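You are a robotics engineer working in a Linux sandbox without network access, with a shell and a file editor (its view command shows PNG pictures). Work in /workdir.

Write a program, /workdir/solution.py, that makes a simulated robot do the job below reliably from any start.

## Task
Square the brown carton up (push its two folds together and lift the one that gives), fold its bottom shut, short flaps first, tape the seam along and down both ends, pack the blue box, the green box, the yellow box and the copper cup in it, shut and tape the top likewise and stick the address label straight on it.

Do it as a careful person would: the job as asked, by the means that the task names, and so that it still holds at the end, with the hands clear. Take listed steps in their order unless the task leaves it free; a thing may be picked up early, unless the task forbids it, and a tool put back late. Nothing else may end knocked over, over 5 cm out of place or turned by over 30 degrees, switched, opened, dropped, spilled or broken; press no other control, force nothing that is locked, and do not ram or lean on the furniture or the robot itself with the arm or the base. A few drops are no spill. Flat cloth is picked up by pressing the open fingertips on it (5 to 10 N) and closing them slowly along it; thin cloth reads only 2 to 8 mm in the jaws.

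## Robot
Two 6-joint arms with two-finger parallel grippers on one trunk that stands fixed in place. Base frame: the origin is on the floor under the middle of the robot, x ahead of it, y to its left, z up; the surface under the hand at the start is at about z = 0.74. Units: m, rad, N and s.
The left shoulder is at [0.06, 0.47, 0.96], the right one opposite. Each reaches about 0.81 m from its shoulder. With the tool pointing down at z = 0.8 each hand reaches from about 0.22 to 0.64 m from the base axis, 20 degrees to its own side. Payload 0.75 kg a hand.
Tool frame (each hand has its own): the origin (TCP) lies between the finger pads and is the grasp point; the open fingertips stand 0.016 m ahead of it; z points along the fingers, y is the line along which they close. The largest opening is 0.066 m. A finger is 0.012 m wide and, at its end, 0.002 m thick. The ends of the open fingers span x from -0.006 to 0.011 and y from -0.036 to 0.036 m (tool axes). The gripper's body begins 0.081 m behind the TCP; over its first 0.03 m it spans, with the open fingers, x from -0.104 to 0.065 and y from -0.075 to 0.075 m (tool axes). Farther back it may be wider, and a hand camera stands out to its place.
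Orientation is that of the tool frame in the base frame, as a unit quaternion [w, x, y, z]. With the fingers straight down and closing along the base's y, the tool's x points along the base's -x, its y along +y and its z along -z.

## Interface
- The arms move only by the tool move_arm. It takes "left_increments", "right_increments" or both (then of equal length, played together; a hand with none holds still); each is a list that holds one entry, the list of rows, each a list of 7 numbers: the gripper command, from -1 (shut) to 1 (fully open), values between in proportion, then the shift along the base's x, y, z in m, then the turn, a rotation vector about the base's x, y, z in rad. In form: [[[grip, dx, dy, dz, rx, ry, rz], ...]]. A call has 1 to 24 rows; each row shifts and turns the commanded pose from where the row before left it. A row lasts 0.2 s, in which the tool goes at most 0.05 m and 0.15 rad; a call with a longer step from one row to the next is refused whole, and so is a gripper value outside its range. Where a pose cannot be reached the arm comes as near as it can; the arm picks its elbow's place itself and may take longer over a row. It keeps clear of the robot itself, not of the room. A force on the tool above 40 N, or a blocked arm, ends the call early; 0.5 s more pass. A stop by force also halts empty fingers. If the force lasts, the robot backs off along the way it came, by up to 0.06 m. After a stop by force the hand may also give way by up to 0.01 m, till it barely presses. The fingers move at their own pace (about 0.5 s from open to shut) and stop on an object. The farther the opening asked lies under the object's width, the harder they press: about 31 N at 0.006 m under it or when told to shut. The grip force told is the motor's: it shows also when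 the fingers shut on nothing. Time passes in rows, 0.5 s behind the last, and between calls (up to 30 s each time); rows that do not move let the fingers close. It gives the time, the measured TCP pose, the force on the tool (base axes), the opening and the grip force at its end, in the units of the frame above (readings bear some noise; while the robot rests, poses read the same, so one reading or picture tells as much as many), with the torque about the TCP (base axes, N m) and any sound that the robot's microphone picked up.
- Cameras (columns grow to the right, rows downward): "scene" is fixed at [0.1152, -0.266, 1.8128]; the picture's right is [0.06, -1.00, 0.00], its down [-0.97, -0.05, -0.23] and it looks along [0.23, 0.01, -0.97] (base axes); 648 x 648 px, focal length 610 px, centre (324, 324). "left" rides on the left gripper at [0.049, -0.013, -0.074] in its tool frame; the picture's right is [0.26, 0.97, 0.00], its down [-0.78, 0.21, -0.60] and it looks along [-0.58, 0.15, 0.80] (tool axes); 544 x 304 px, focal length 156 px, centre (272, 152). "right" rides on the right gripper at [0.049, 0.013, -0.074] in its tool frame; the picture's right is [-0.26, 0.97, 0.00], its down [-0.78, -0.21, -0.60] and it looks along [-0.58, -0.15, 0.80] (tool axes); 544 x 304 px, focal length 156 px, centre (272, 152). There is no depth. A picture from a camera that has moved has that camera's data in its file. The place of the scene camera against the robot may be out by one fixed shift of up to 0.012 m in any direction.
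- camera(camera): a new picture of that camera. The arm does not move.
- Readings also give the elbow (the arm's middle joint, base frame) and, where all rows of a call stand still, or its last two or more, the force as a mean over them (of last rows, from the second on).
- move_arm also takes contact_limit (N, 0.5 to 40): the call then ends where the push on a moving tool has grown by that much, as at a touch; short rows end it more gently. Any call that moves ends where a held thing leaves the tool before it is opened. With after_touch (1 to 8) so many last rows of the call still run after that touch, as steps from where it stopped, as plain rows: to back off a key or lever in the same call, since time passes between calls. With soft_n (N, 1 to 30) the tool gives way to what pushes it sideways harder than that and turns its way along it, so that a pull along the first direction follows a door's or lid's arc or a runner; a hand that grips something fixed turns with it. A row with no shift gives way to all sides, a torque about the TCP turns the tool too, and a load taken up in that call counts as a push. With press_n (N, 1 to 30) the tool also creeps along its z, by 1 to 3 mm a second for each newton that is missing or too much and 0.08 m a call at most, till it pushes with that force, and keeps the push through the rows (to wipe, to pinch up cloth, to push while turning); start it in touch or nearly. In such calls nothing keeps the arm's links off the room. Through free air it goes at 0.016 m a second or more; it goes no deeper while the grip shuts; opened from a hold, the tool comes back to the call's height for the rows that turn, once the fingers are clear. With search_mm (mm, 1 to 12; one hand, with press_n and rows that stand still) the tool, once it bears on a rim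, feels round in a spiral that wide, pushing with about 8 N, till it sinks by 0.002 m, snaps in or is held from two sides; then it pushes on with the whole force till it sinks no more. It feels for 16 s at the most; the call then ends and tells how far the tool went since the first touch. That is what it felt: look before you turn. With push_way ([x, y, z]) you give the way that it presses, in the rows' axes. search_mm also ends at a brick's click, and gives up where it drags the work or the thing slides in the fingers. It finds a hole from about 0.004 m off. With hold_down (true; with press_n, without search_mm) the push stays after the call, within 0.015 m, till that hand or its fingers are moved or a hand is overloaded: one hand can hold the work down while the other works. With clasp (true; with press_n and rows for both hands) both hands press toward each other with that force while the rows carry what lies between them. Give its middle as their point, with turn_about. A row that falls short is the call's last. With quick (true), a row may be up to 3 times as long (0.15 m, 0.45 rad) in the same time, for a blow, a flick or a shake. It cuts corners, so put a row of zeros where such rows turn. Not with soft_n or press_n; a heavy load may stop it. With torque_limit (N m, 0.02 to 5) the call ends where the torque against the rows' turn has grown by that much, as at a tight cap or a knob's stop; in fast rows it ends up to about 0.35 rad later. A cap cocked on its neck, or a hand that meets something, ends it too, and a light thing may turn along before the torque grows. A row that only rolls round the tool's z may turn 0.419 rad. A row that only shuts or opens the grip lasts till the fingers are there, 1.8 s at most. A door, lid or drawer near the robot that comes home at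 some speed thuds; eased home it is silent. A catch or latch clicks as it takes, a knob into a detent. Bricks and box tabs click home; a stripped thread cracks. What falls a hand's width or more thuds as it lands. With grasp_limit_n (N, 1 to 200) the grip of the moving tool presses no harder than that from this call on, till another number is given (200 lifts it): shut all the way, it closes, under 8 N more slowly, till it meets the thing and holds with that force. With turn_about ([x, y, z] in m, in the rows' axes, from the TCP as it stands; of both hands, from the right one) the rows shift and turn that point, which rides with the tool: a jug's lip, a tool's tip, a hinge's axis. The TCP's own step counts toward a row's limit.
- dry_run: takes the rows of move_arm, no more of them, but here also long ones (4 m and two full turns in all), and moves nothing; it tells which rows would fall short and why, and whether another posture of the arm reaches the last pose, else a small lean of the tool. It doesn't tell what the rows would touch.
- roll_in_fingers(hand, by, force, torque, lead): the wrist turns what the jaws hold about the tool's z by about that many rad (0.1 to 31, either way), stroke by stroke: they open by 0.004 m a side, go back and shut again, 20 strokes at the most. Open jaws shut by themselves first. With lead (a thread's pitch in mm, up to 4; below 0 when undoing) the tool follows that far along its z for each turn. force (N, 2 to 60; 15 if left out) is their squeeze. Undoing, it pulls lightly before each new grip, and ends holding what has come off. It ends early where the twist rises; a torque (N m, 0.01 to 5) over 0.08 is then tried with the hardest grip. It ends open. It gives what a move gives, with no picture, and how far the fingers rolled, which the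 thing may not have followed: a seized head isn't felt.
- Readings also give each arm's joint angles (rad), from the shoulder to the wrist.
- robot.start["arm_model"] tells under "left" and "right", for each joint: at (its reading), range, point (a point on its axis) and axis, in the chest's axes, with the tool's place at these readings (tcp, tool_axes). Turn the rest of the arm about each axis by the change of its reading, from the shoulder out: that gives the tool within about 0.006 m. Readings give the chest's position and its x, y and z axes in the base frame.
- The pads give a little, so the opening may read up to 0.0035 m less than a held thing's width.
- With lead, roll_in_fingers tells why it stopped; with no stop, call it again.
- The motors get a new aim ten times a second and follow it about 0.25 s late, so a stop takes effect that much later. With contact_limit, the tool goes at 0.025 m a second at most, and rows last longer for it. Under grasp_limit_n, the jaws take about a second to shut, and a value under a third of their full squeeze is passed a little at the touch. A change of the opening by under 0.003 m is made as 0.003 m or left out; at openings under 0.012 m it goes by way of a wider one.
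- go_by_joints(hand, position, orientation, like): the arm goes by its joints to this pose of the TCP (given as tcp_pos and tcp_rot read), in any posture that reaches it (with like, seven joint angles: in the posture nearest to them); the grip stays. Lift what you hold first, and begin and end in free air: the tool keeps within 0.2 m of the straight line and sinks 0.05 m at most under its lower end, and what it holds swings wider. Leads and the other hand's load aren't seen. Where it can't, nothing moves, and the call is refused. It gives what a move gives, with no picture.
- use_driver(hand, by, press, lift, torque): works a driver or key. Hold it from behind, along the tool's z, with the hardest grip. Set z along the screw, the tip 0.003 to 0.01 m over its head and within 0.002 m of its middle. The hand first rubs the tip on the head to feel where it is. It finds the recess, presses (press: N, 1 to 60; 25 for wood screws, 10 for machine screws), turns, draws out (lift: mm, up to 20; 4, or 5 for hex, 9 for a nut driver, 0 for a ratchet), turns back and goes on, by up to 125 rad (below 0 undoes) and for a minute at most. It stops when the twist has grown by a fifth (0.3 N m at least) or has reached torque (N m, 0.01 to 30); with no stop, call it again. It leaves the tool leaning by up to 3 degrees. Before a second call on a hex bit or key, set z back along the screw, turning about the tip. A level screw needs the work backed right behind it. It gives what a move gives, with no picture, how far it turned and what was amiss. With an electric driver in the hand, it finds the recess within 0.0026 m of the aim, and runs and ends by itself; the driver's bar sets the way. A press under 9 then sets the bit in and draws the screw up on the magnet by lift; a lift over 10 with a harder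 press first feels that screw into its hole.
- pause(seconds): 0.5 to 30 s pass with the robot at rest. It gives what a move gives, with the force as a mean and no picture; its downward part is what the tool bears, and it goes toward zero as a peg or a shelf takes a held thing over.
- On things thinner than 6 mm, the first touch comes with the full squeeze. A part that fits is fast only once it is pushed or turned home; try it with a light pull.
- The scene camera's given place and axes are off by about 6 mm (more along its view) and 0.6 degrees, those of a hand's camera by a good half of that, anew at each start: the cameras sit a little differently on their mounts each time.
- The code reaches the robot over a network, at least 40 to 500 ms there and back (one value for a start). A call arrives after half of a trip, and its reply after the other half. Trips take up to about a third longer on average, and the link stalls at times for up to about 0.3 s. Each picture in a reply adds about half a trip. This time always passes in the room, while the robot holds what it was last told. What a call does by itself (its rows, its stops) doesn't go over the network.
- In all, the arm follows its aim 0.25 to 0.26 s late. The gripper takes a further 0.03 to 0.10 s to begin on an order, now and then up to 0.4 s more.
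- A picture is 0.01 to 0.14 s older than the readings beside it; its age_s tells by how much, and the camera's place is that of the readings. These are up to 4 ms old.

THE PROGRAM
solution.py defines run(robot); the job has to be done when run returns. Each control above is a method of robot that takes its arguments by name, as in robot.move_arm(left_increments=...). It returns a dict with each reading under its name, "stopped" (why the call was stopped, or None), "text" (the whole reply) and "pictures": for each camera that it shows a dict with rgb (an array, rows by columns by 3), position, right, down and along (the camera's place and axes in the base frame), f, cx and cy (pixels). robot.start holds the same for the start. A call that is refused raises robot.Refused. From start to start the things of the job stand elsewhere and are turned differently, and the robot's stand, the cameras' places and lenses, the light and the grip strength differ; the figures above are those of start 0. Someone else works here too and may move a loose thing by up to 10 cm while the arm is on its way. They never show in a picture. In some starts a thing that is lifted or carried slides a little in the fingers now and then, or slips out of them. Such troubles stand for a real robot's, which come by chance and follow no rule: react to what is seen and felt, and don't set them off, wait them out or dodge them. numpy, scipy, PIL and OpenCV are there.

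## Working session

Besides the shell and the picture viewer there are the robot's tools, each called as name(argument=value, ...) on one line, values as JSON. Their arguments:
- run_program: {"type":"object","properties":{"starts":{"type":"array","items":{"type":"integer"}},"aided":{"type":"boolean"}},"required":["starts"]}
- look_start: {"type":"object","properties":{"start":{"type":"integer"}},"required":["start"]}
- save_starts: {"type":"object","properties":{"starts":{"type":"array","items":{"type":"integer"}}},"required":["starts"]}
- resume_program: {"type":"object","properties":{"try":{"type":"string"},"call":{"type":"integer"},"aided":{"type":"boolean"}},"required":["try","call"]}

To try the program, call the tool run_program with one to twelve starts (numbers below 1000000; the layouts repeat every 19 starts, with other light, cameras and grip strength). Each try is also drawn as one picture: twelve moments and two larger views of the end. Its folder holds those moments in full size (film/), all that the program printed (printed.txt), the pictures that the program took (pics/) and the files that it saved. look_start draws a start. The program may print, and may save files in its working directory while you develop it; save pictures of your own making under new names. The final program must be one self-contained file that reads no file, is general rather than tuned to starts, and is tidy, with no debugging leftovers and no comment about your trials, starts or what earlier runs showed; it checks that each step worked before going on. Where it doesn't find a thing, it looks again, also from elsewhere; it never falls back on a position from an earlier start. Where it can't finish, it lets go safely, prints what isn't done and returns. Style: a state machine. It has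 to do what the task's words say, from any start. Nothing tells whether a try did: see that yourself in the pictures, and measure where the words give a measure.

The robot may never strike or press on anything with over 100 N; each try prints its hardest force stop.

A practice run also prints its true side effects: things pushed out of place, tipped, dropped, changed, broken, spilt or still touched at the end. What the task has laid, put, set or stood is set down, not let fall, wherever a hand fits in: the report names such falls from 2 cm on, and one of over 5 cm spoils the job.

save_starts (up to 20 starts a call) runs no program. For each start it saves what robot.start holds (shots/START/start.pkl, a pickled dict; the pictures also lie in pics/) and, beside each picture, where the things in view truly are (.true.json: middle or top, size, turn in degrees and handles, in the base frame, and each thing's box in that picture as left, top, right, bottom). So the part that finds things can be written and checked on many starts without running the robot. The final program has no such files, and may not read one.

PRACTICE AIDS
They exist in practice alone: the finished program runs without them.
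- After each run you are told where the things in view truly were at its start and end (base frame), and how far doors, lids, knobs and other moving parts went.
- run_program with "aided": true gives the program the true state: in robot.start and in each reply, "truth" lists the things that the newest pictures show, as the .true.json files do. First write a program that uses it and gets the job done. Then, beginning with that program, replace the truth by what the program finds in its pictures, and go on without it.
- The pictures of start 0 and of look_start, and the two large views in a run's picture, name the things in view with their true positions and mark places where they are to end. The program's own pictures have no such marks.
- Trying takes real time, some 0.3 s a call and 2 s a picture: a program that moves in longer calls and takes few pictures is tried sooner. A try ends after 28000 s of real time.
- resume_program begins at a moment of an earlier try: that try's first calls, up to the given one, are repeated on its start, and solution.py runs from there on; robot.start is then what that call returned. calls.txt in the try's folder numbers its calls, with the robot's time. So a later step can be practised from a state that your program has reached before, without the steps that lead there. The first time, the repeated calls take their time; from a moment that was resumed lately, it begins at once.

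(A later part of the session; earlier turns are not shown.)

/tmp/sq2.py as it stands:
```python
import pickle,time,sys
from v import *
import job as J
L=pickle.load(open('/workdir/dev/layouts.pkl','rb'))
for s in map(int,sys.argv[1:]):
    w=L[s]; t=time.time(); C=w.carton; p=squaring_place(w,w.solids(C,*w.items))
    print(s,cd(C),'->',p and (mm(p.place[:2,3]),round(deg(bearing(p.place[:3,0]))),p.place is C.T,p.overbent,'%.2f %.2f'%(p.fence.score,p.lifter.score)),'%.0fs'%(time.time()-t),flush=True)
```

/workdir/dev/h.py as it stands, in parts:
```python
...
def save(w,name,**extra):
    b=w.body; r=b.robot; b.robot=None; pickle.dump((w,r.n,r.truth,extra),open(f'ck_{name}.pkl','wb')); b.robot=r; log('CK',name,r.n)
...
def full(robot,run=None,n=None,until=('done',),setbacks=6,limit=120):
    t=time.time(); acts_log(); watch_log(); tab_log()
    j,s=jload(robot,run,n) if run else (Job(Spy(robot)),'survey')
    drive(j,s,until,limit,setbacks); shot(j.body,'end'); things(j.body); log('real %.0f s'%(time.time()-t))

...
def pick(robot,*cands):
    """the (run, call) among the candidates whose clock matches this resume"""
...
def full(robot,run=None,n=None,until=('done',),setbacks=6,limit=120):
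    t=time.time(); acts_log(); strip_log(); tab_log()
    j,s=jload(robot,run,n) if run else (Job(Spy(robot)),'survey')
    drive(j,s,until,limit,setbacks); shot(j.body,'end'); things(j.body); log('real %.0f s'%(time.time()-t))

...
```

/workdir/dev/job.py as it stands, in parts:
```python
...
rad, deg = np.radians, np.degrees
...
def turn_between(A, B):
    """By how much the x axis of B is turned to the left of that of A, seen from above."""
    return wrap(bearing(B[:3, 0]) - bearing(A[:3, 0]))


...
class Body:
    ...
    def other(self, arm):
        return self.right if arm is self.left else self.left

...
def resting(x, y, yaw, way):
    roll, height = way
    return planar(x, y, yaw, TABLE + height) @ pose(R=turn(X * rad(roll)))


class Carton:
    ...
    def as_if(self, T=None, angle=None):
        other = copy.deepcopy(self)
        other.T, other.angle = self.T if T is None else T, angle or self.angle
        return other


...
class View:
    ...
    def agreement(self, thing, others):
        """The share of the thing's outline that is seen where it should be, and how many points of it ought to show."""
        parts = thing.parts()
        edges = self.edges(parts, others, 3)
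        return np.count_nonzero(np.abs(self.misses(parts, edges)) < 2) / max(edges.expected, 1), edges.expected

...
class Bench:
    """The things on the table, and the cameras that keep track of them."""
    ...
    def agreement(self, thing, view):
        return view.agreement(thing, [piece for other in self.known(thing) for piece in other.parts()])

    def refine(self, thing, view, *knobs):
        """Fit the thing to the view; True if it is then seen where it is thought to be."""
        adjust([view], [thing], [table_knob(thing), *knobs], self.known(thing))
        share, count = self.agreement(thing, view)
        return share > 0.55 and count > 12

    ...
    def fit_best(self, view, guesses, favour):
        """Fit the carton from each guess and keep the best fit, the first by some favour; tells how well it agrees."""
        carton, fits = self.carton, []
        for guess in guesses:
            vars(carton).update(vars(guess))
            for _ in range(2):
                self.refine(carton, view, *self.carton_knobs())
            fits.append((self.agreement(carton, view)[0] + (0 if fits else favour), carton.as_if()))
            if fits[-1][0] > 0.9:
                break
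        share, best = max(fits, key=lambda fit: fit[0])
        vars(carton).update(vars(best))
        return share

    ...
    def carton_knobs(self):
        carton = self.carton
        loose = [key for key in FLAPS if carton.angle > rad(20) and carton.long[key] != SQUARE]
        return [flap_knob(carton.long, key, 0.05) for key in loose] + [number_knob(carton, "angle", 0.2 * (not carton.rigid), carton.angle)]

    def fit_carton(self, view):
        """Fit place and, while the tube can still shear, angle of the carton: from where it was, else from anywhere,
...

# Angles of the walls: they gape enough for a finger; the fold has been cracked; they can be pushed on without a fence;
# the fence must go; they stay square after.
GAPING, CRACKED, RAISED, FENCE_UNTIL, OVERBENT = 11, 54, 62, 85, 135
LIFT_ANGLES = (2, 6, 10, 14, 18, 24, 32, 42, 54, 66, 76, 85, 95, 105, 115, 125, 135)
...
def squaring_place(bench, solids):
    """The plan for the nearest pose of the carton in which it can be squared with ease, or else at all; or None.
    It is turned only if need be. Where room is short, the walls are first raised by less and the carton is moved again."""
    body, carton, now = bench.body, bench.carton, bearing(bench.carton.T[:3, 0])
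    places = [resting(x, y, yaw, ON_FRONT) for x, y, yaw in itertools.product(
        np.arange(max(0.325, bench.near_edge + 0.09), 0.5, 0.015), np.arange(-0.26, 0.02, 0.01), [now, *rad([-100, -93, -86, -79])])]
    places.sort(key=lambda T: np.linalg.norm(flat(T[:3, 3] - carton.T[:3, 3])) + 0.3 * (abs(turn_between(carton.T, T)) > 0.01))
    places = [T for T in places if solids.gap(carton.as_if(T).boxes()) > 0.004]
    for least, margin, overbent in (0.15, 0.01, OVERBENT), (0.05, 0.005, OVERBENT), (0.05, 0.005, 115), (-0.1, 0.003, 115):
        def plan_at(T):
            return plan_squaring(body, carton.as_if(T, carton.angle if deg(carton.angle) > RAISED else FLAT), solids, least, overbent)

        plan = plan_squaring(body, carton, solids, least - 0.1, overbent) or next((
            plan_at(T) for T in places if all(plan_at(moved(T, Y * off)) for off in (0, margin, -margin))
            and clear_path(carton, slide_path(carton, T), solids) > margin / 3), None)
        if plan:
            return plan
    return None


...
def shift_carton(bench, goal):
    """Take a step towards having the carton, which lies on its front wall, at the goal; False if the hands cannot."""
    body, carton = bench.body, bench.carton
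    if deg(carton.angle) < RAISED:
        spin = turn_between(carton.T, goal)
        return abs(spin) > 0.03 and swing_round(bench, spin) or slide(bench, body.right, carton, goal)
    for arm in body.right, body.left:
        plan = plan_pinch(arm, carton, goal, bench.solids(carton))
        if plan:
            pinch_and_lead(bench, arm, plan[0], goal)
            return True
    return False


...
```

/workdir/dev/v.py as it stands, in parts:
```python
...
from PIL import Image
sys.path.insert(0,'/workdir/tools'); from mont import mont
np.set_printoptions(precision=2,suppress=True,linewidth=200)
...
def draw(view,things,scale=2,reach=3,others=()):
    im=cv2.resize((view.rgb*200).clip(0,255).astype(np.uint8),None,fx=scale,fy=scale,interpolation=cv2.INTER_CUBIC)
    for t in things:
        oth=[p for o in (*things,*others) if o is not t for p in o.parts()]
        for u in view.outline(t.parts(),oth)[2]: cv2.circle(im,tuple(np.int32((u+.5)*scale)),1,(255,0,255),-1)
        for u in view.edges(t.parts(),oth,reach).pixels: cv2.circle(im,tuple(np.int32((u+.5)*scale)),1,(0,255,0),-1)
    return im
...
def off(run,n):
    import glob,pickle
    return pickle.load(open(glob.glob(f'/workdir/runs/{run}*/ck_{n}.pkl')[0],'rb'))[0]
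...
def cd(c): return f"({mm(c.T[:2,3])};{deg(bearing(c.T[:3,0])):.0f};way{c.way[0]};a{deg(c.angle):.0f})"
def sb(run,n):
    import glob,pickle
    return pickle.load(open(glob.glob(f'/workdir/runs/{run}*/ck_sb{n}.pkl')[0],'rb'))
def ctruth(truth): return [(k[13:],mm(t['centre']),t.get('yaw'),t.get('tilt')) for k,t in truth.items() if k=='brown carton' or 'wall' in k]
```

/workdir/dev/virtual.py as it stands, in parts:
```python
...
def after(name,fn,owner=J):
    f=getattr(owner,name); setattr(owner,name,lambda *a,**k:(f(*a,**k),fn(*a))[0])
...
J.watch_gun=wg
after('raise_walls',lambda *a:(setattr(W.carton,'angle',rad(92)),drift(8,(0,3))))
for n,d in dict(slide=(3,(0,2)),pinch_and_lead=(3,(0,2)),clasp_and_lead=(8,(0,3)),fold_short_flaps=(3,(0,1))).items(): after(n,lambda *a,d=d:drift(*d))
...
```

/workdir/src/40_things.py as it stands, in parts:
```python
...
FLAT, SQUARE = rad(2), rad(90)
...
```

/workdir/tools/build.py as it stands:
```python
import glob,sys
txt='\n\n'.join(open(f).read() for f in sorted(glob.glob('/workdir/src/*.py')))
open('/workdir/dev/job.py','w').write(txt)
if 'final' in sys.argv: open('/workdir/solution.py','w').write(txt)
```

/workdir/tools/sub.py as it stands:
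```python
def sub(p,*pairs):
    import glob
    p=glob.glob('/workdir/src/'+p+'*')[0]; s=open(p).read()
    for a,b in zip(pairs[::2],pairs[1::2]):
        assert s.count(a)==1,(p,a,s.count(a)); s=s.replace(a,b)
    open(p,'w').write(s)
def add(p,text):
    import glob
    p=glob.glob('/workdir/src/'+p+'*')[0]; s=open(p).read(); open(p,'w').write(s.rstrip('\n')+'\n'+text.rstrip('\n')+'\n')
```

```bash
cd /workdir && cp /tmp/src_ctx17/40_things.py src/ && tools/py - <<'E'
import sys; sys.path.insert(0,'/workdir/tools')
from sub import *
sub('58','''(0.05, 0.005, 115), (-0.1, 0.003, 115):''','''(0.05, 0.005, 115), (0.05, 0.005, 95), (-0.1, 0, 95):''',
'-86, -79])','-86, -79, -72])',
'''# Angles of the walls: they gape enough for a finger; the fold has been cracked; they can be pushed on without a fence;
# the fence must go; they stay square after.
GAPING, CRACKED, RAISED, FENCE_UNTIL, OVERBENT = 11, 54, 62, 85, 135''','''# Angles of the walls: they gape enough for a finger; a flap can be pinched; the fold has been cracked;
# they can be pushed on without a fence; the fence must go; they stay square after.
GAPING, OPEN, CRACKED, RAISED, FENCE_UNTIL, OVERBENT = 11, 35, 54, 62, 85, 135''',
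'carton.angle if deg(carton.angle) > RAISED else FLAT','carton.angle if deg(carton.angle) > OPEN else FLAT',
'if deg(carton.angle) < RAISED:\n        spin','if deg(carton.angle) <= OPEN:\n        spin')
E
python3 tools/build.py; tools/py /tmp/sq2.py 7; grep -n -A14 "raise_walls" runs/145_start85/log.txt | cut -c1-170 | head -24; ls runs/145_start85 | tr '\n' ' '; ls runs/145_start85/pics | tail -22 | tr '\n' ' '
```

```text
7 (378,-188;-98;way90;a2) -> ('355,-210', -72, False, 95, '0.19 0.51') 35s
13:  > 166 raise_walls
14-250 square
15-    254 seen C(350,-87) y-10 r90 a-22/93 s0,0,0,0 l0,0,0,0 [] err cart(-15,12;90)
16-  > 254 take left copper cup
17-275 square
18-    279 seen C(350,-88) y-10 r90 a-22/93 s0,0,0,0 l0,0,0,0 [] err cart(-15,11;90)
19-  > 279 slide right carton
20-  SETBACK 279 the carton cannot be drawn to its place ['square']
21-282 square
22-    283 seen C(350,-88) y-10 r90 a-22/[] s0,0,0,0 l0,0,0,0 [] err labe(2,-1;0)
23-  > 283 slide right carton
24-  SETBACK 283 the carton cannot be drawn to its place ['square']
25-286 square
26-    287 seen C(350,-88) y-10 r90 a-22/[] s0,0,0,0 l0,0,0,0 [] err labe(2,-1;0)
27-  > 287 slide right carton
calls.txt ck_0.pkl ck_117.pkl ck_144.pkl ck_162.pkl ck_250.pkl ck_275.pkl ck_282.pkl ck_286.pkl ck_290.pkl ck_294.pkl ck_296.pkl ck_93.pkl ck_sb279.pkl ck_sb283.pkl ck_sb287.pkl ck_sb291.pkl ck_sb295.pkl film film.png log.txt p_end.pkl p_end.png p_sb279.pkl p_sb279.png p_sb283.pkl p_sb283.png p_sb287.pkl p_sb287.png p_sb291.pkl p_sb291.png p_sb295.pkl p_sb295.png p_sv279.png p_sv283.png p_sv287.png p_sv291.png p_sv295.png pics printed.txt solution.py 315_scene.json 315_scene.png 316_scene.json 316_scene.png 319_scene.json 319_scene.png 320_scene.json 320_scene.png 323_scene.json 323_scene.png 324_scene.json 324_scene.png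 327_scene.json 327_scene.png 328_scene.json 328_scene.png 331_scene.json 331_scene.png 332_scene.json 332_scene.png 333_scene.json 333_scene.png 
```

```bash
cd /workdir && sed -n 49,52p dev/v.py; tools/py - <<'E'
from v import *
import pickle
j=off('145_start85',250); w=j.bench; print(cd(w.carton))
J,n,truth,V=sb('145_start85',279); v=V[0]; print(ctruth(truth))
w2=J.bench; w2.carton=w.carton
old=Bench.refine
def ref(s,t,view,*k):
    a=cd(t); r=old(s,t,view,*k); print(a,'->',cd(t),s.agreement(t,view)); return r
Bench.refine=ref
print(w2.fit_carton(v))
E
```

```text
def sb(run,n):
    import glob,pickle
    return pickle.load(open(glob.glob(f'/workdir/runs/{run}*/ck_sb{n}.pkl')[0],'rb'))
def ctruth(truth): return [(k[13:],mm(t['centre']),t.get('yaw'),t.get('tilt')) for k,t in truth.items() if k=='brown carton' or 'wall' in k]
(361,-108;-102;way90;a85)
[('', '365,-99,742', -100.0, 0), ('left wall', '386,15,819', None, None), ('back wall', '366,-91,895', None, None), ('right wall', '345,-205,819', None, None)]Traceback (most recent call last):
  File "<stdin>", line 10, in <module>
  File "/workdir/dev/job.py", line 1178, in fit_carton
    found = (self.fit_best(view, itertools.chain([before.as_if()], searched(before, [90, 70, 50, 30, 15, 110, 2])), 0.1) > 0.7
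             ~~~~~~~~~~~~~^^^^^^^^^^^^^^^^^^^^^^^^^^^^^^^^^^^^^^^^^^^^^^^^^^^^^^^^^^^^^^^^^^^^^^^^^^^^^^^^^^^^^^^^^^^^^^
  File "/workdir/dev/job.py", line 1144, in fit_best
    self.refine(carton, view, *self.carton_knobs())
    ~~~~~~~~~~~^^^^^^^^^^^^^^^^^^^^^^^^^^^^^^^^^^^^
  File "<stdin>", line 8, in ref
  File "/workdir/dev/job.py", line 1080, in refine
    adjust([view], [thing], [table_knob(thing), *knobs], self.known(thing))
    ~~~~~~^^^^^^^^^^^^^^^^^^^^^^^^^^^^^^^^^^^^^^^^^^^^^^^^^^^^^^^^^^^^^^^^^
  File "/workdir/dev/job.py", line 1011, in adjust
    sightings = [(view, thing, view.edges(thing.parts(), [piece for other in (*things, *others) if other is not thing
                               ^^^^^^^^^^
AttributeError: 'tuple' object has no attribute 'edges'
```

View /workdir/runs/145_start85/p_sv279.png

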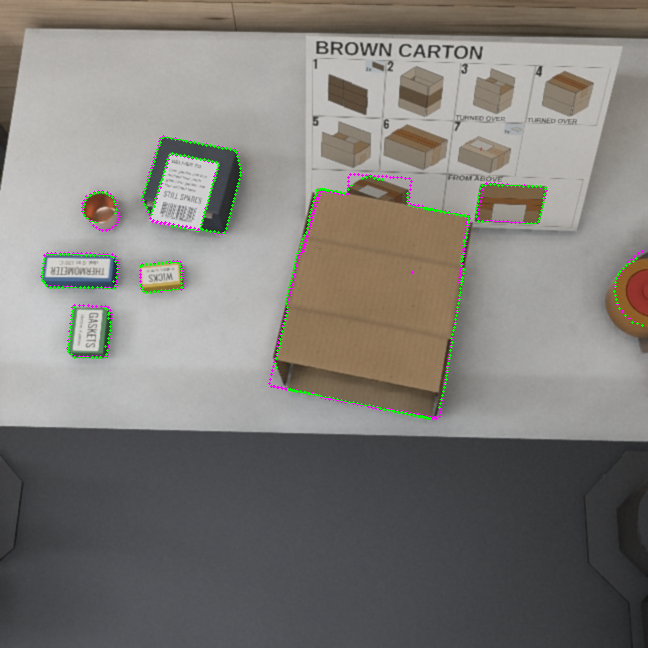

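```bash
cd /workdir && tools/py - <<'E'
from v import *
import pickle
j=off('145_start85',250); w=j.bench
J,n,truth,V=sb('145_start85',279); v=[x for x in V[-1] if hasattr(x,'edges')][0]
w2=J.bench; w2.carton=w.carton; C=w.carton.as_if()
old=Bench.refine
def ref(s,t,view,*k):
    a=cd(t); r=old(s,t,view,*k); print(a,'->',cd(t),'%.2f %d'%s.agreement(t,view)); return r
Bench.refine=ref
print(w2.fit_carton(v))
C.T=resting(.364,-.101,rad(-100),ON_FRONT); C.angle=rad(93); print(w2.agreement(C,v)); w2.carton=C; w2.refine(C,v,*w2.carton_knobs())
from PIL import Image
Image.fromarray(np.asarray(draw(v,[C]))).crop((500,320,1000,880)).save('view/a.png')
E
grep -n "def agreement" -A12 src/45_seeing.py; grep -n "def edges" -A48 src/45_seeing.py
```

```text
(361,-108;-102;way90;a85) -> (365,-106;-101;way90;a84) 0.26 220
(365,-106;-101;way90;a84) -> (365,-107;-101;way90;a83) 0.26 221
(372,-78;-102;way90;a85) -> (366,-100;-100;way90;a92) 0.78 224
(366,-100;-100;way90;a92) -> (365,-103;-101;way90;a94) 0.78 228
(368,-90;-102;way90;a90) -> (366,-101;-100;way90;a93) 0.77 227
(366,-101;-100;way90;a93) -> (365,-103;-101;way90;a94) 0.77 228
(356,-94;-12;way90;a70) -> (350,-104;-11;way90;a77) 0.56 259
(350,-104;-11;way90;a77) -> (350,-104;-11;way90;a77) 0.55 262
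(324,-74;-24;way90;a50) -> (292,-77;-13;way90;a29) 0.33 229
(292,-77;-13;way90;a29) -> (304,-80;-10;way90;a8) 0.57 268
(316,-66;-24;way90;a30) -> (303,-79;-10;way90;a7) 0.57 266
(303,-79;-10;way90;a7) -> (305,-80;-10;way90;a7) 0.59 268
(320,-66;-24;way90;a15) -> (305,-79;-10;way90;a6) 0.58 269
(305,-79;-10;way90;a6) -> (304,-80;-10;way90;a7) 0.58 268
(344,-86;178;way90;a110) -> (354,-77;170;way90;a103) 0.61 266
(354,-77;170;way90;a103) -> (354,-77;170;way90;a103) 0.61 272
(332,-70;-24;way90;a2) -> (350,-89;-12;way90;a-22) 0.68 287
(350,-89;-12;way90;a-22) -> (350,-88;-10;way90;a-22) 0.76 272
True
(np.float64(0.7937219730941704), np.int64(223))
(364,-101;-100;way90;a93) -> (365,-103;-101;way90;a94) 0.77 228
123:    def agreement(self, thing, others):
124-        """The share of the thing's outline that is seen where it should be, and how many points of it ought to show."""
125-        parts = thing.parts()
126-        edges = self.edges(parts, others, 3)
127-        return np.count_nonzero(np.abs(self.misses(parts, edges)) < 2) / max(edges.expected, 1), edges.expected
128-
129-    def search(self, thing, poses, area, others):
130-        """Slide the thing, from each of the poses, over the area's cells; put it where its colours match best."""
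131-        size, best, seen = 161, (0.0, poses[0]), {}
132-        taken = np.any([self.cover(piece, GRID[0, 0], area.shape) for piece in others] + [np.zeros_like(area)], 0)
133-        for thing.T in poses:
134-            parts = thing.parts()
135-            origin = thing.T[:3, 3] - CELL * (size // 2)
101:    def edges(self, parts, others, reach):
102-        """Where the outline of the parts is in fact, if within reach (px) of where it is expected."""
103-        index, local, pixels, normals = self.outline(parts, others)
104-        found, open_ = np.zeros(len(index), bool), np.ones(len(index), bool)
105-        offsets = np.arange(-reach - 3, reach + 3.1, 0.5)
106-        for tint in {parts[i].tint for i in index}:
107-            mine = np.array([piece.tint == tint for piece in parts])[index]
108-            lines = pixels[mine, None] + normals[mine, None] * offsets[:, None]
109-            level, inside = sample(self.rgb, lines) @ tint.mix, sample(self.mask(tint), lines) > 0.4
110-            shaded = sample(self.mask(DARK) if self.readings and tint not in (DARK, WHITE) else 0 * self.rgb[..., 0], lines) > 0.5
111-            drop = level[:, 4:-8] - level[:, 8:-4]
112-            fits = (inside[:, 1:-11] | inside[:, 3:-9]) & ~inside[:, 12:] & ~shaded[:, 12:] & (drop > 0.04)
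113-            rows, best = np.arange(len(drop)), np.where(fits, drop, 0).argmax(1).clip(1, drop.shape[1] - 2)
114-            before, peak, after = (drop[rows, best + step] for step in (-1, 0, 1))
115-            shift = offsets[6 + best] + 0.25 * ((after - before) / (2 * peak - before - after).clip(1e-6)).clip(-2, 2)
116-            pixels[mine] += normals[mine] * shift[:, None]
117-            found[mine], open_[mine] = fits[rows, best], ~shaded[:, len(offsets) // 2 + 6]
118-        return Edges(index[found], local[found], pixels[found], normals[found], np.count_nonzero(open_ | found))
119-
120-    def misses(self, parts, edges):
121-        return ((self.project(on_parts(parts, edges.index, edges.local)) - edges.pixels) * edges.normals).sum(1)
122-
123-    def agreement(self, thing, others):
124-        """The share of the thing's outline that is seen where it should be, and how many points of it ought to show."""
125-        parts = thing.parts()
126-        edges = self.edges(parts, others, 3)
127-        return np.count_nonzero(np.abs(self.misses(parts, edges)) < 2) / max(edges.expected, 1), edges.expected
128-
129-    def search(self, thing, poses, area, others):
130-        """Slide the thing, from each of the poses, over the area's cells; put it where its colours match best."""
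131-        size, best, seen = 161, (0.0, poses[0]), {}
132-        taken = np.any([self.cover(piece, GRID[0, 0], area.shape) for piece in others] + [np.zeros_like(area)], 0)
133-        for thing.T in poses:
134-            parts = thing.parts()
135-            origin = thing.T[:3, 3] - CELL * (size // 2)
136-            covers = [self.cover(piece, origin, (size, size)) for piece in parts]
137-            score = 0
138-            for tint in {piece.tint for piece in parts}:
139-                if tint not in seen:
140-                    seen[tint] = self.on_table(self.mask(tint)) * ~taken
141-                inside = np.zeros((size, size), bool)
142-                for piece, cover in zip(parts, covers):
143-                    inside[cover] = piece.tint == tint
144-                around = cv2.dilate(np.uint8(inside), np.ones((9, 9))) > inside
145-                kernel = np.float32(inside / max(inside.sum(), 1) - around / max(around.sum(), 1))
146-                score = score + cv2.filter2D(seen[tint], -1, kernel, borderType=cv2.BORDER_CONSTANT)
147-            cell = np.unravel_index(np.argmax(score * area), area.shape)
148-            if score[cell] > best[0]:
149-                best = (score[cell], moved(thing.T, flat(GRID[cell] - thing.T[:3, 3])))
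```

View /workdir/view/a.png

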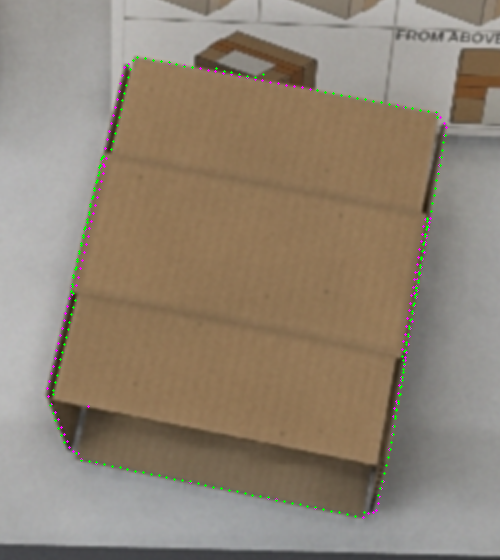

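```bash
cd /workdir && tools/py - <<'E'
import sys; sys.path.insert(0,'/workdir/tools')
from sub import *
sub('50','''        """Fit the carton from each guess and keep the best fit, the first by some favour; tells how well it agrees."""
        carton, fits = self.carton, []
''','''        """Fit the carton from each guess and keep the best fit, the first by some favour; tells how well it agrees.
        A fit counts less if the carton would have turned far by itself, or have its walls pushed through each other."""
        carton, fits, known = self.carton, [], self.carton.last_move or [self.carton.T]
''','''            fits.append((self.agreement(carton, view)[0] + (0 if fits else favour), carton.as_if()))
            if fits[-1][0] > 0.9:
                break
        share, best = max(fits, key=lambda fit: fit[0])
''','''            doubt = 0.1 * min(abs(turn_between(T, carton.T)) for T in known) - min(carton.angle, 0)
            fits.append((self.agreement(carton, view)[0] + (0 if fits else favour), doubt, carton.as_if()))
            if fits[-1][0] - doubt > 0.9:
                break
        share, _, best = max(fits, key=lambda fit: fit[0] - fit[1])
''')
E
python3 tools/build.py; cat > solution.py <<'E'
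import sys; sys.path.insert(0,'/workdir/dev')
from h import *
def run(robot):
    r,n=pick(robot,('145_start87',167),('145_start83',197))
    full(robot,r,n,until=('fold_short',),setbacks=3)
E
grep -n "^def full" -A38 dev/h.py
```

```text
147:def full(robot,run=None,n=None,until=('done',),setbacks=6,limit=120):
148-    t=time.time(); acts_log(); watch_log(); tab_log()
149-    j,s=jload(robot,run,n) if run else (Job(Spy(robot)),'survey')
150-    drive(j,s,until,limit,setbacks); shot(j.body,'end'); things(j.body); log('real %.0f s'%(time.time()-t))
151-
152-def flap_trace(j,pics=(),cam='scene'):
153-    w=j.bench; b=j.body; F=np.linalg.inv(w.carton.seam_frame); k=[0]
154-    def fn():
155-        T=b.robot.truth; e='bottom' if w.carton.upper_end==BOTTOM else 'top'; o='top' if e=='bottom' else 'bottom'
156-        fl=lambda e:' '.join(f"{T[n]['now']:.0f}" if n in T else '-' for x in('front','back','left','right') for n in[f'brown carton {x} {e} flap'])
157-        c=T['brown carton']; log(' ',k[0],b.robot.n,'L',mm(apply(F,b.left.tip)),'R',mm(apply(F,b.right.tip)),'|',fl(e),'|',fl(o),'| c',mm(apply(F,vec(*c['centre']))),'y%.0f t%s'%(c['yaw'],c['tilt']))
158-        if k[0] in pics: shot(b,f'k{k[0]}',cam)
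159-        k[0]+=1
160-    return trace(b,fn),fn
161-
162-def arm_trace(j,arms=None):
163-    b=j.body; k=[0]
164-    def fn():
165-        c=b.robot.truth.get('brown carton',{})
166-        log(k[0],b.robot.n,*[f"{a.side[0]} e{mm(a.pose[:3,3]-a.aim[:3,3])} ld{mm(a.lead[:3])} F{ff(a.force)} |" for a in arms or b.arms],mm(c.get('centre',0)),c.get('yaw'),c.get('tilt')); k[0]+=1
167-    return trace(b,fn),fn
168-
169-def gun_state(j,tag=''):
170-    w=j.bench; a=j.body.right; w.glance(); h=J.watch_gun(w); G=np.linalg.inv(w.carton.seam_frame)@a.pose@h; d=G[:3,0]
171-    log(j.body.robot.n,tag,'roller',mm(apply(G,ROLLER)),'lean %.0f'%deg(math.atan2(d[0],-d[2])),'sw %.0f'%deg(swing_of(h)),'F',ff(w.carton.seam_frame[:3,:3].T@a.force),'C',mm(w.carton.T[:2,3]),'%.0f'%deg(bearing(w.carton.T[:3,0])))
172-
173-def square_trace(j,pics=()):
174-    """after each move: right fingertip (lower one) and left fingertip in the table frame of the carton as planned, true angle/tilt/shift"""
175-    w=j.bench; b=j.body; F=np.linalg.inv(table_frame(w.carton)); k=[0]; c0=vec(*b.robot.truth['brown carton']['centre'])
176-    def fn():
177-        T=b.robot.truth; c=T['brown carton']; r=b.right; tips=[apply(F@r.pose,FINGERTIP+Y*s*r.width/2) for s in(1,-1)]; low=min(tips,key=lambda p:p[2])
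178-        a=[t['now'] for n,t in T.items() if n.endswith('left wall') and 'now' in t]
179-        log(k[0],b.robot.n,'R',mm(low),'F',ff(F[:3,:3]@r.force),'| L',mm(apply(F,b.left.tip)),'F',ff(F[:3,:3]@b.left.force),'| a',a and round(a[0]),'c',mm(F[:3,:3]@(vec(*c['centre'])-c0)),'y%.0f t%s'%(c['yaw'],c['tilt']))
180-        if k[0] in pics: shot(b,f'k{k[0]}'); shot(b,f'r{k[0]}','right'); shot(b,f'l{k[0]}','left')
181-        k[0]+=1
182-    return trace(b,fn)
183-
184-def roller_state(j,look=True):
185-    w=j.bench; a=j.body.right; h=WG(w) if look else w.gun.hold; G=np.linalg.inv(w.carton.seam_frame)@a.pose@h; d=G[:3,0]; ax=-G[:3,2]
--
216:def full(robot,run=None,n=None,until=('done',),setbacks=6,limit=120):
217-    t=time.time(); acts_log(); strip_log(); tab_log()
218-    j,s=jload(robot,run,n) if run else (Job(Spy(robot)),'survey')
219-    drive(j,s,until,limit,setbacks); shot(j.body,'end'); things(j.body); log('real %.0f s'%(time.time()-t))
220-
221-def clasp_trace(j,pics=()):
222-    """per move, for each hand: tip in the true carton's frame (along, across, up), error and force along the axis (+ = squeezed)"""
223-    b=j.body; w=j.bench; cl=J.clasp_and_lead
224-    def traced(bench,plan,goal):
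225-        k=[0]
226-        log('goal',mm(goal[:2,3]),'%.0f'%deg(bearing(goal[:3,0])),'n',len(plan[b.left].poses),*[f'{a.side[0]} z%s'%ff(100*(bench.carton.T[:3,:3].T@plan[a].poses[1][:3,2])) for a in b.arms])
227-        def fn():
228-            T=b.robot.truth; ax=unit(b.left.tip-b.right.tip); c=T['brown carton']; o=[]
229-            for a in b.arms:
230-                e=a.pose[:3,3]-a.aim[:3,3]; s=-a.sign; ea=e@ax*s; fa=a.force@ax*s
231-                o.append(f"{a.side[0]} e{ea*1e3:.0f}/{1e3*np.linalg.norm(e-ax*(e@ax)):.0f} ld{1e3*a.lead[:3]@ax*s:.0f}/{1e3*np.linalg.norm(a.lead[:3]-ax*(a.lead[:3]@ax)):.0f} F{fa:.0f}/{np.linalg.norm(a.force-ax*(a.force@ax)):.0f} r{deg(np.linalg.norm(turn_of(a.pose[:3,:3]@a.aim[:3,:3].T))):.0f}")
232-            mid=(b.left.tip+b.right.tip)/2
233-            log(k[0],b.robot.n,*o,'gap %.0f'%(1e3*np.linalg.norm(b.left.tip-b.right.tip)),'d %.0f'%(1e3*np.linalg.norm(mid-vec(*c['centre']))),'y%.0f/%.0f t%s'%(c['yaw'],wrap(deg(bearing(ax))+90,180)-90,c['tilt']))
234-            if k[0] in pics: shot(b,f'k{k[0]}')
235-            k[0]+=1
236-        cf=Bench.confirm
237-        def confirm(s,t): cf(s,t); trace(b,fn)
238-        Bench.confirm=confirm
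239-        try: cl(bench,plan,goal)
240-        except Setback as e: log('SETBACK',e)
241-        shot(b,'after'); raise SystemExit
242-    J.clasp_and_lead=traced
243-def until_exit(j,s):
244-    try:
245-        for _ in range(6): s=getattr(j,s)()
246-    except SystemExit: pass
247-def clasp_log(j,stop=True):
248-    b=j.body; cl=Body.clasp; lead=J.clasp_and_lead
249-    def clasp(s,goals,*a):
250-        n=s.robot.n
251-        try: cl(s,goals,*a)
252-        finally:
253-            k=s.robot.n-n; ax=unit(s.left.tip-s.right.tip); shot(s); c=s.robot.truth['brown carton']; mid=(s.left.tip+s.right.tip)/2
254-            log(n,k,*[f"{x.side[0]} e{1e3*np.linalg.norm(np.cross((x.pose-goals[x])[:3,3],ax)):.0f} F{x.force@ax*-x.sign:.0f}/{np.linalg.norm(np.cross(x.force,ax)):.0f}" for x in s.arms],'gap %.0f'%(1e3*np.linalg.norm(s.left.tip-s.right.tip)),'d %.0f'%(1e3*np.linalg.norm(mid-vec(*c['centre']))),'y%.0f/%.0f t%s'%(c['yaw'],wrap(deg(bearing(ax))+90,180)-90,c['tilt']))
--
294:def full(robot,*a,**k): quiet_logs(); _full(robot,*a,**k)
295-def clasp_fine(j,pics=()):
296-    """after each call of a clasp: both tips (along, across, up) in the true carton's frame, forces, the carton's rise and tilt"""
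297-    b=j.body; w=j.bench; lead=J.clasp_and_lead; pl=Body.play; k=[0]
298-    def true_T():
299-        Tt=b.robot.truth; P={n:vec(*Tt[n]['centre']) for n in Tt if n.startswith('brown') and 'centre' in Tt[n]}
300-        return P
301-    def led(bench,plan,path):
302-        F=np.linalg.inv(planar(*path[0][:2,3],bearing(path[0][:3,0]),path[0][2,3])); c0={}
303-        log('held',*[f"{a.side[0]} z{ff(100*F[:3,:3]@plan[a].poses[1][:3,2])} y{ff(100*F[:3,:3]@plan[a].poses[1][:3,1])}" for a in b.arms])
304-        def play(s,tracks,**o):
305-            r=pl(s,tracks,**o)
306-            if o.get('clasp'):
307-                P=true_T(); c0.update({n:p for n,p in P.items() if n not in c0}); d=lambda n:mm(F[:3,:3]@(P[n]-c0[n])) if n in P else '-'
308-                log(k[0],s.robot.n,*[f"{a.side[0]}({mm(apply(F,a.tip))}) F{ff(F[:3,:3]@a.force)}" for a in b.arms],'| f',d('brown carton'),'l',d('brown carton left wall'),'r',d('brown carton right wall'),'t',s.robot.truth['brown carton']['tilt'])
309-                if k[0] in pics: shot(b,f'k{k[0]}'); shot(b,f'r{k[0]}','right'); shot(b,f'l{k[0]}','left')
310-                k[0]+=1
311-            return r
312-        Body.play=play
313-        try: lead(bench,plan,path); log('OK')
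314-        except Setback as e: log('SETBACK',e)
315-        raise SystemExit
316-    J.clasp_and_lead=led
317-def clasp_slip(j):
318-    """after each clasp step: where each pad is on the true end wall (across, up; from the first), nominal and true tilt"""
319-    b=j.body; cl=Body.clasp; lead=J.clasp_and_lead; out=[]
320-    def led(bench,plan,path):
321-        own=Solids(bench.carton.shape()); pads={}
322-        for a,c in plan.items():
323-            G=np.linalg.inv(path[0])@c.poses[1]; pads[a]=min([FINGERTIP+Y*s*.033 for s in(1,-1)],key=lambda p:own.distance(apply(G,p)[None])[0])
324-        def clasp(s,goals,*a):
325-            n=s.robot.n
326-            try: cl(s,goals,*a)
327-            finally:
328-                T=s.robot.truth; P={k:vec(*T['brown carton'+k]['centre']) for k in('',' left wall',' right wall')}; o=[]
329-                mid=(P[' left wall']+P[' right wall'])/2; ex=unit(P[' left wall']-P[' right wall']); ey=P['']-mid; ey=unit(ey-ex*(ey@ex)); R=np.array([ex,ey,np.cross(ex,ey)])
330-                G=goals[b.left]@np.linalg.inv(np.linalg.inv(path[0])@plan[b.left].poses[1])
331-                out.append('%d:%.0f/%d '%(s.robot.n-n,deg(tilt_of(G)),abs(T['brown carton']['tilt']-90))+' '.join(mm((R@(apply(x.pose,pads[x])-mid))[1:]) for x in b.arms)+' F%.0f'%max(np.linalg.norm(x.force) for x in b.arms))
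332-        Body.clasp=clasp
```

```bash
cd /workdir && grep -n "^def acts_log" -A10 dev/h.py | cut -c1-220; sed -i "s/'raise_walls',/'raise_walls','swing_round',/" dev/h.py; printf "import sys; sys.path.insert(0,'/workdir/dev')\nfrom h import *\ndef run(robot): full(robot,setbacks=5)\n" > solution.py; cat tools/sm
```

```text
139:def acts_log():
140-    import os
141-    def wrapf(n):
142-        f=getattr(J,n)
143-        def g(bench,*a,**k):
144-            log('  >',bench.body.robot.n,n,*[getattr(x,'name',None) or x.side for x in a if isinstance(x,(Arm,Thing,Carton))]); return f(bench,*a,**k)
145-        setattr(J,n,g)
146-    for n in 'slide raise_walls pinch_and_lead clasp_and_lead take true_up'.split(): wrapf(n)
147-def full(robot,run=None,n=None,until=('done',),setbacks=6,limit=120):
148-    t=time.time(); acts_log(); watch_log(); tab_log()
149-    j,s=jload(robot,run,n) if run else (Job(Spy(robot)),'survey')
#!/bin/bash
# summary of the last N runs
for d in $(ls -d /workdir/runs/*|tail -${1:-1}); do echo "== $(basename $d)"; awk '/^[0-9]+ [a-z_]+$/{s=$2; if(s!=p)printf "%s:%s ",s,$1; p=s} /SETBACK|Error|recover failed|END|real |  ! |refused/{print "\n" substr($0,1,170); p=""} /heard.*(thud|crack|tear|clatter)/{print "\n" substr($0,1,90)}' $d/log.txt | grep -v '^$'; done
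```

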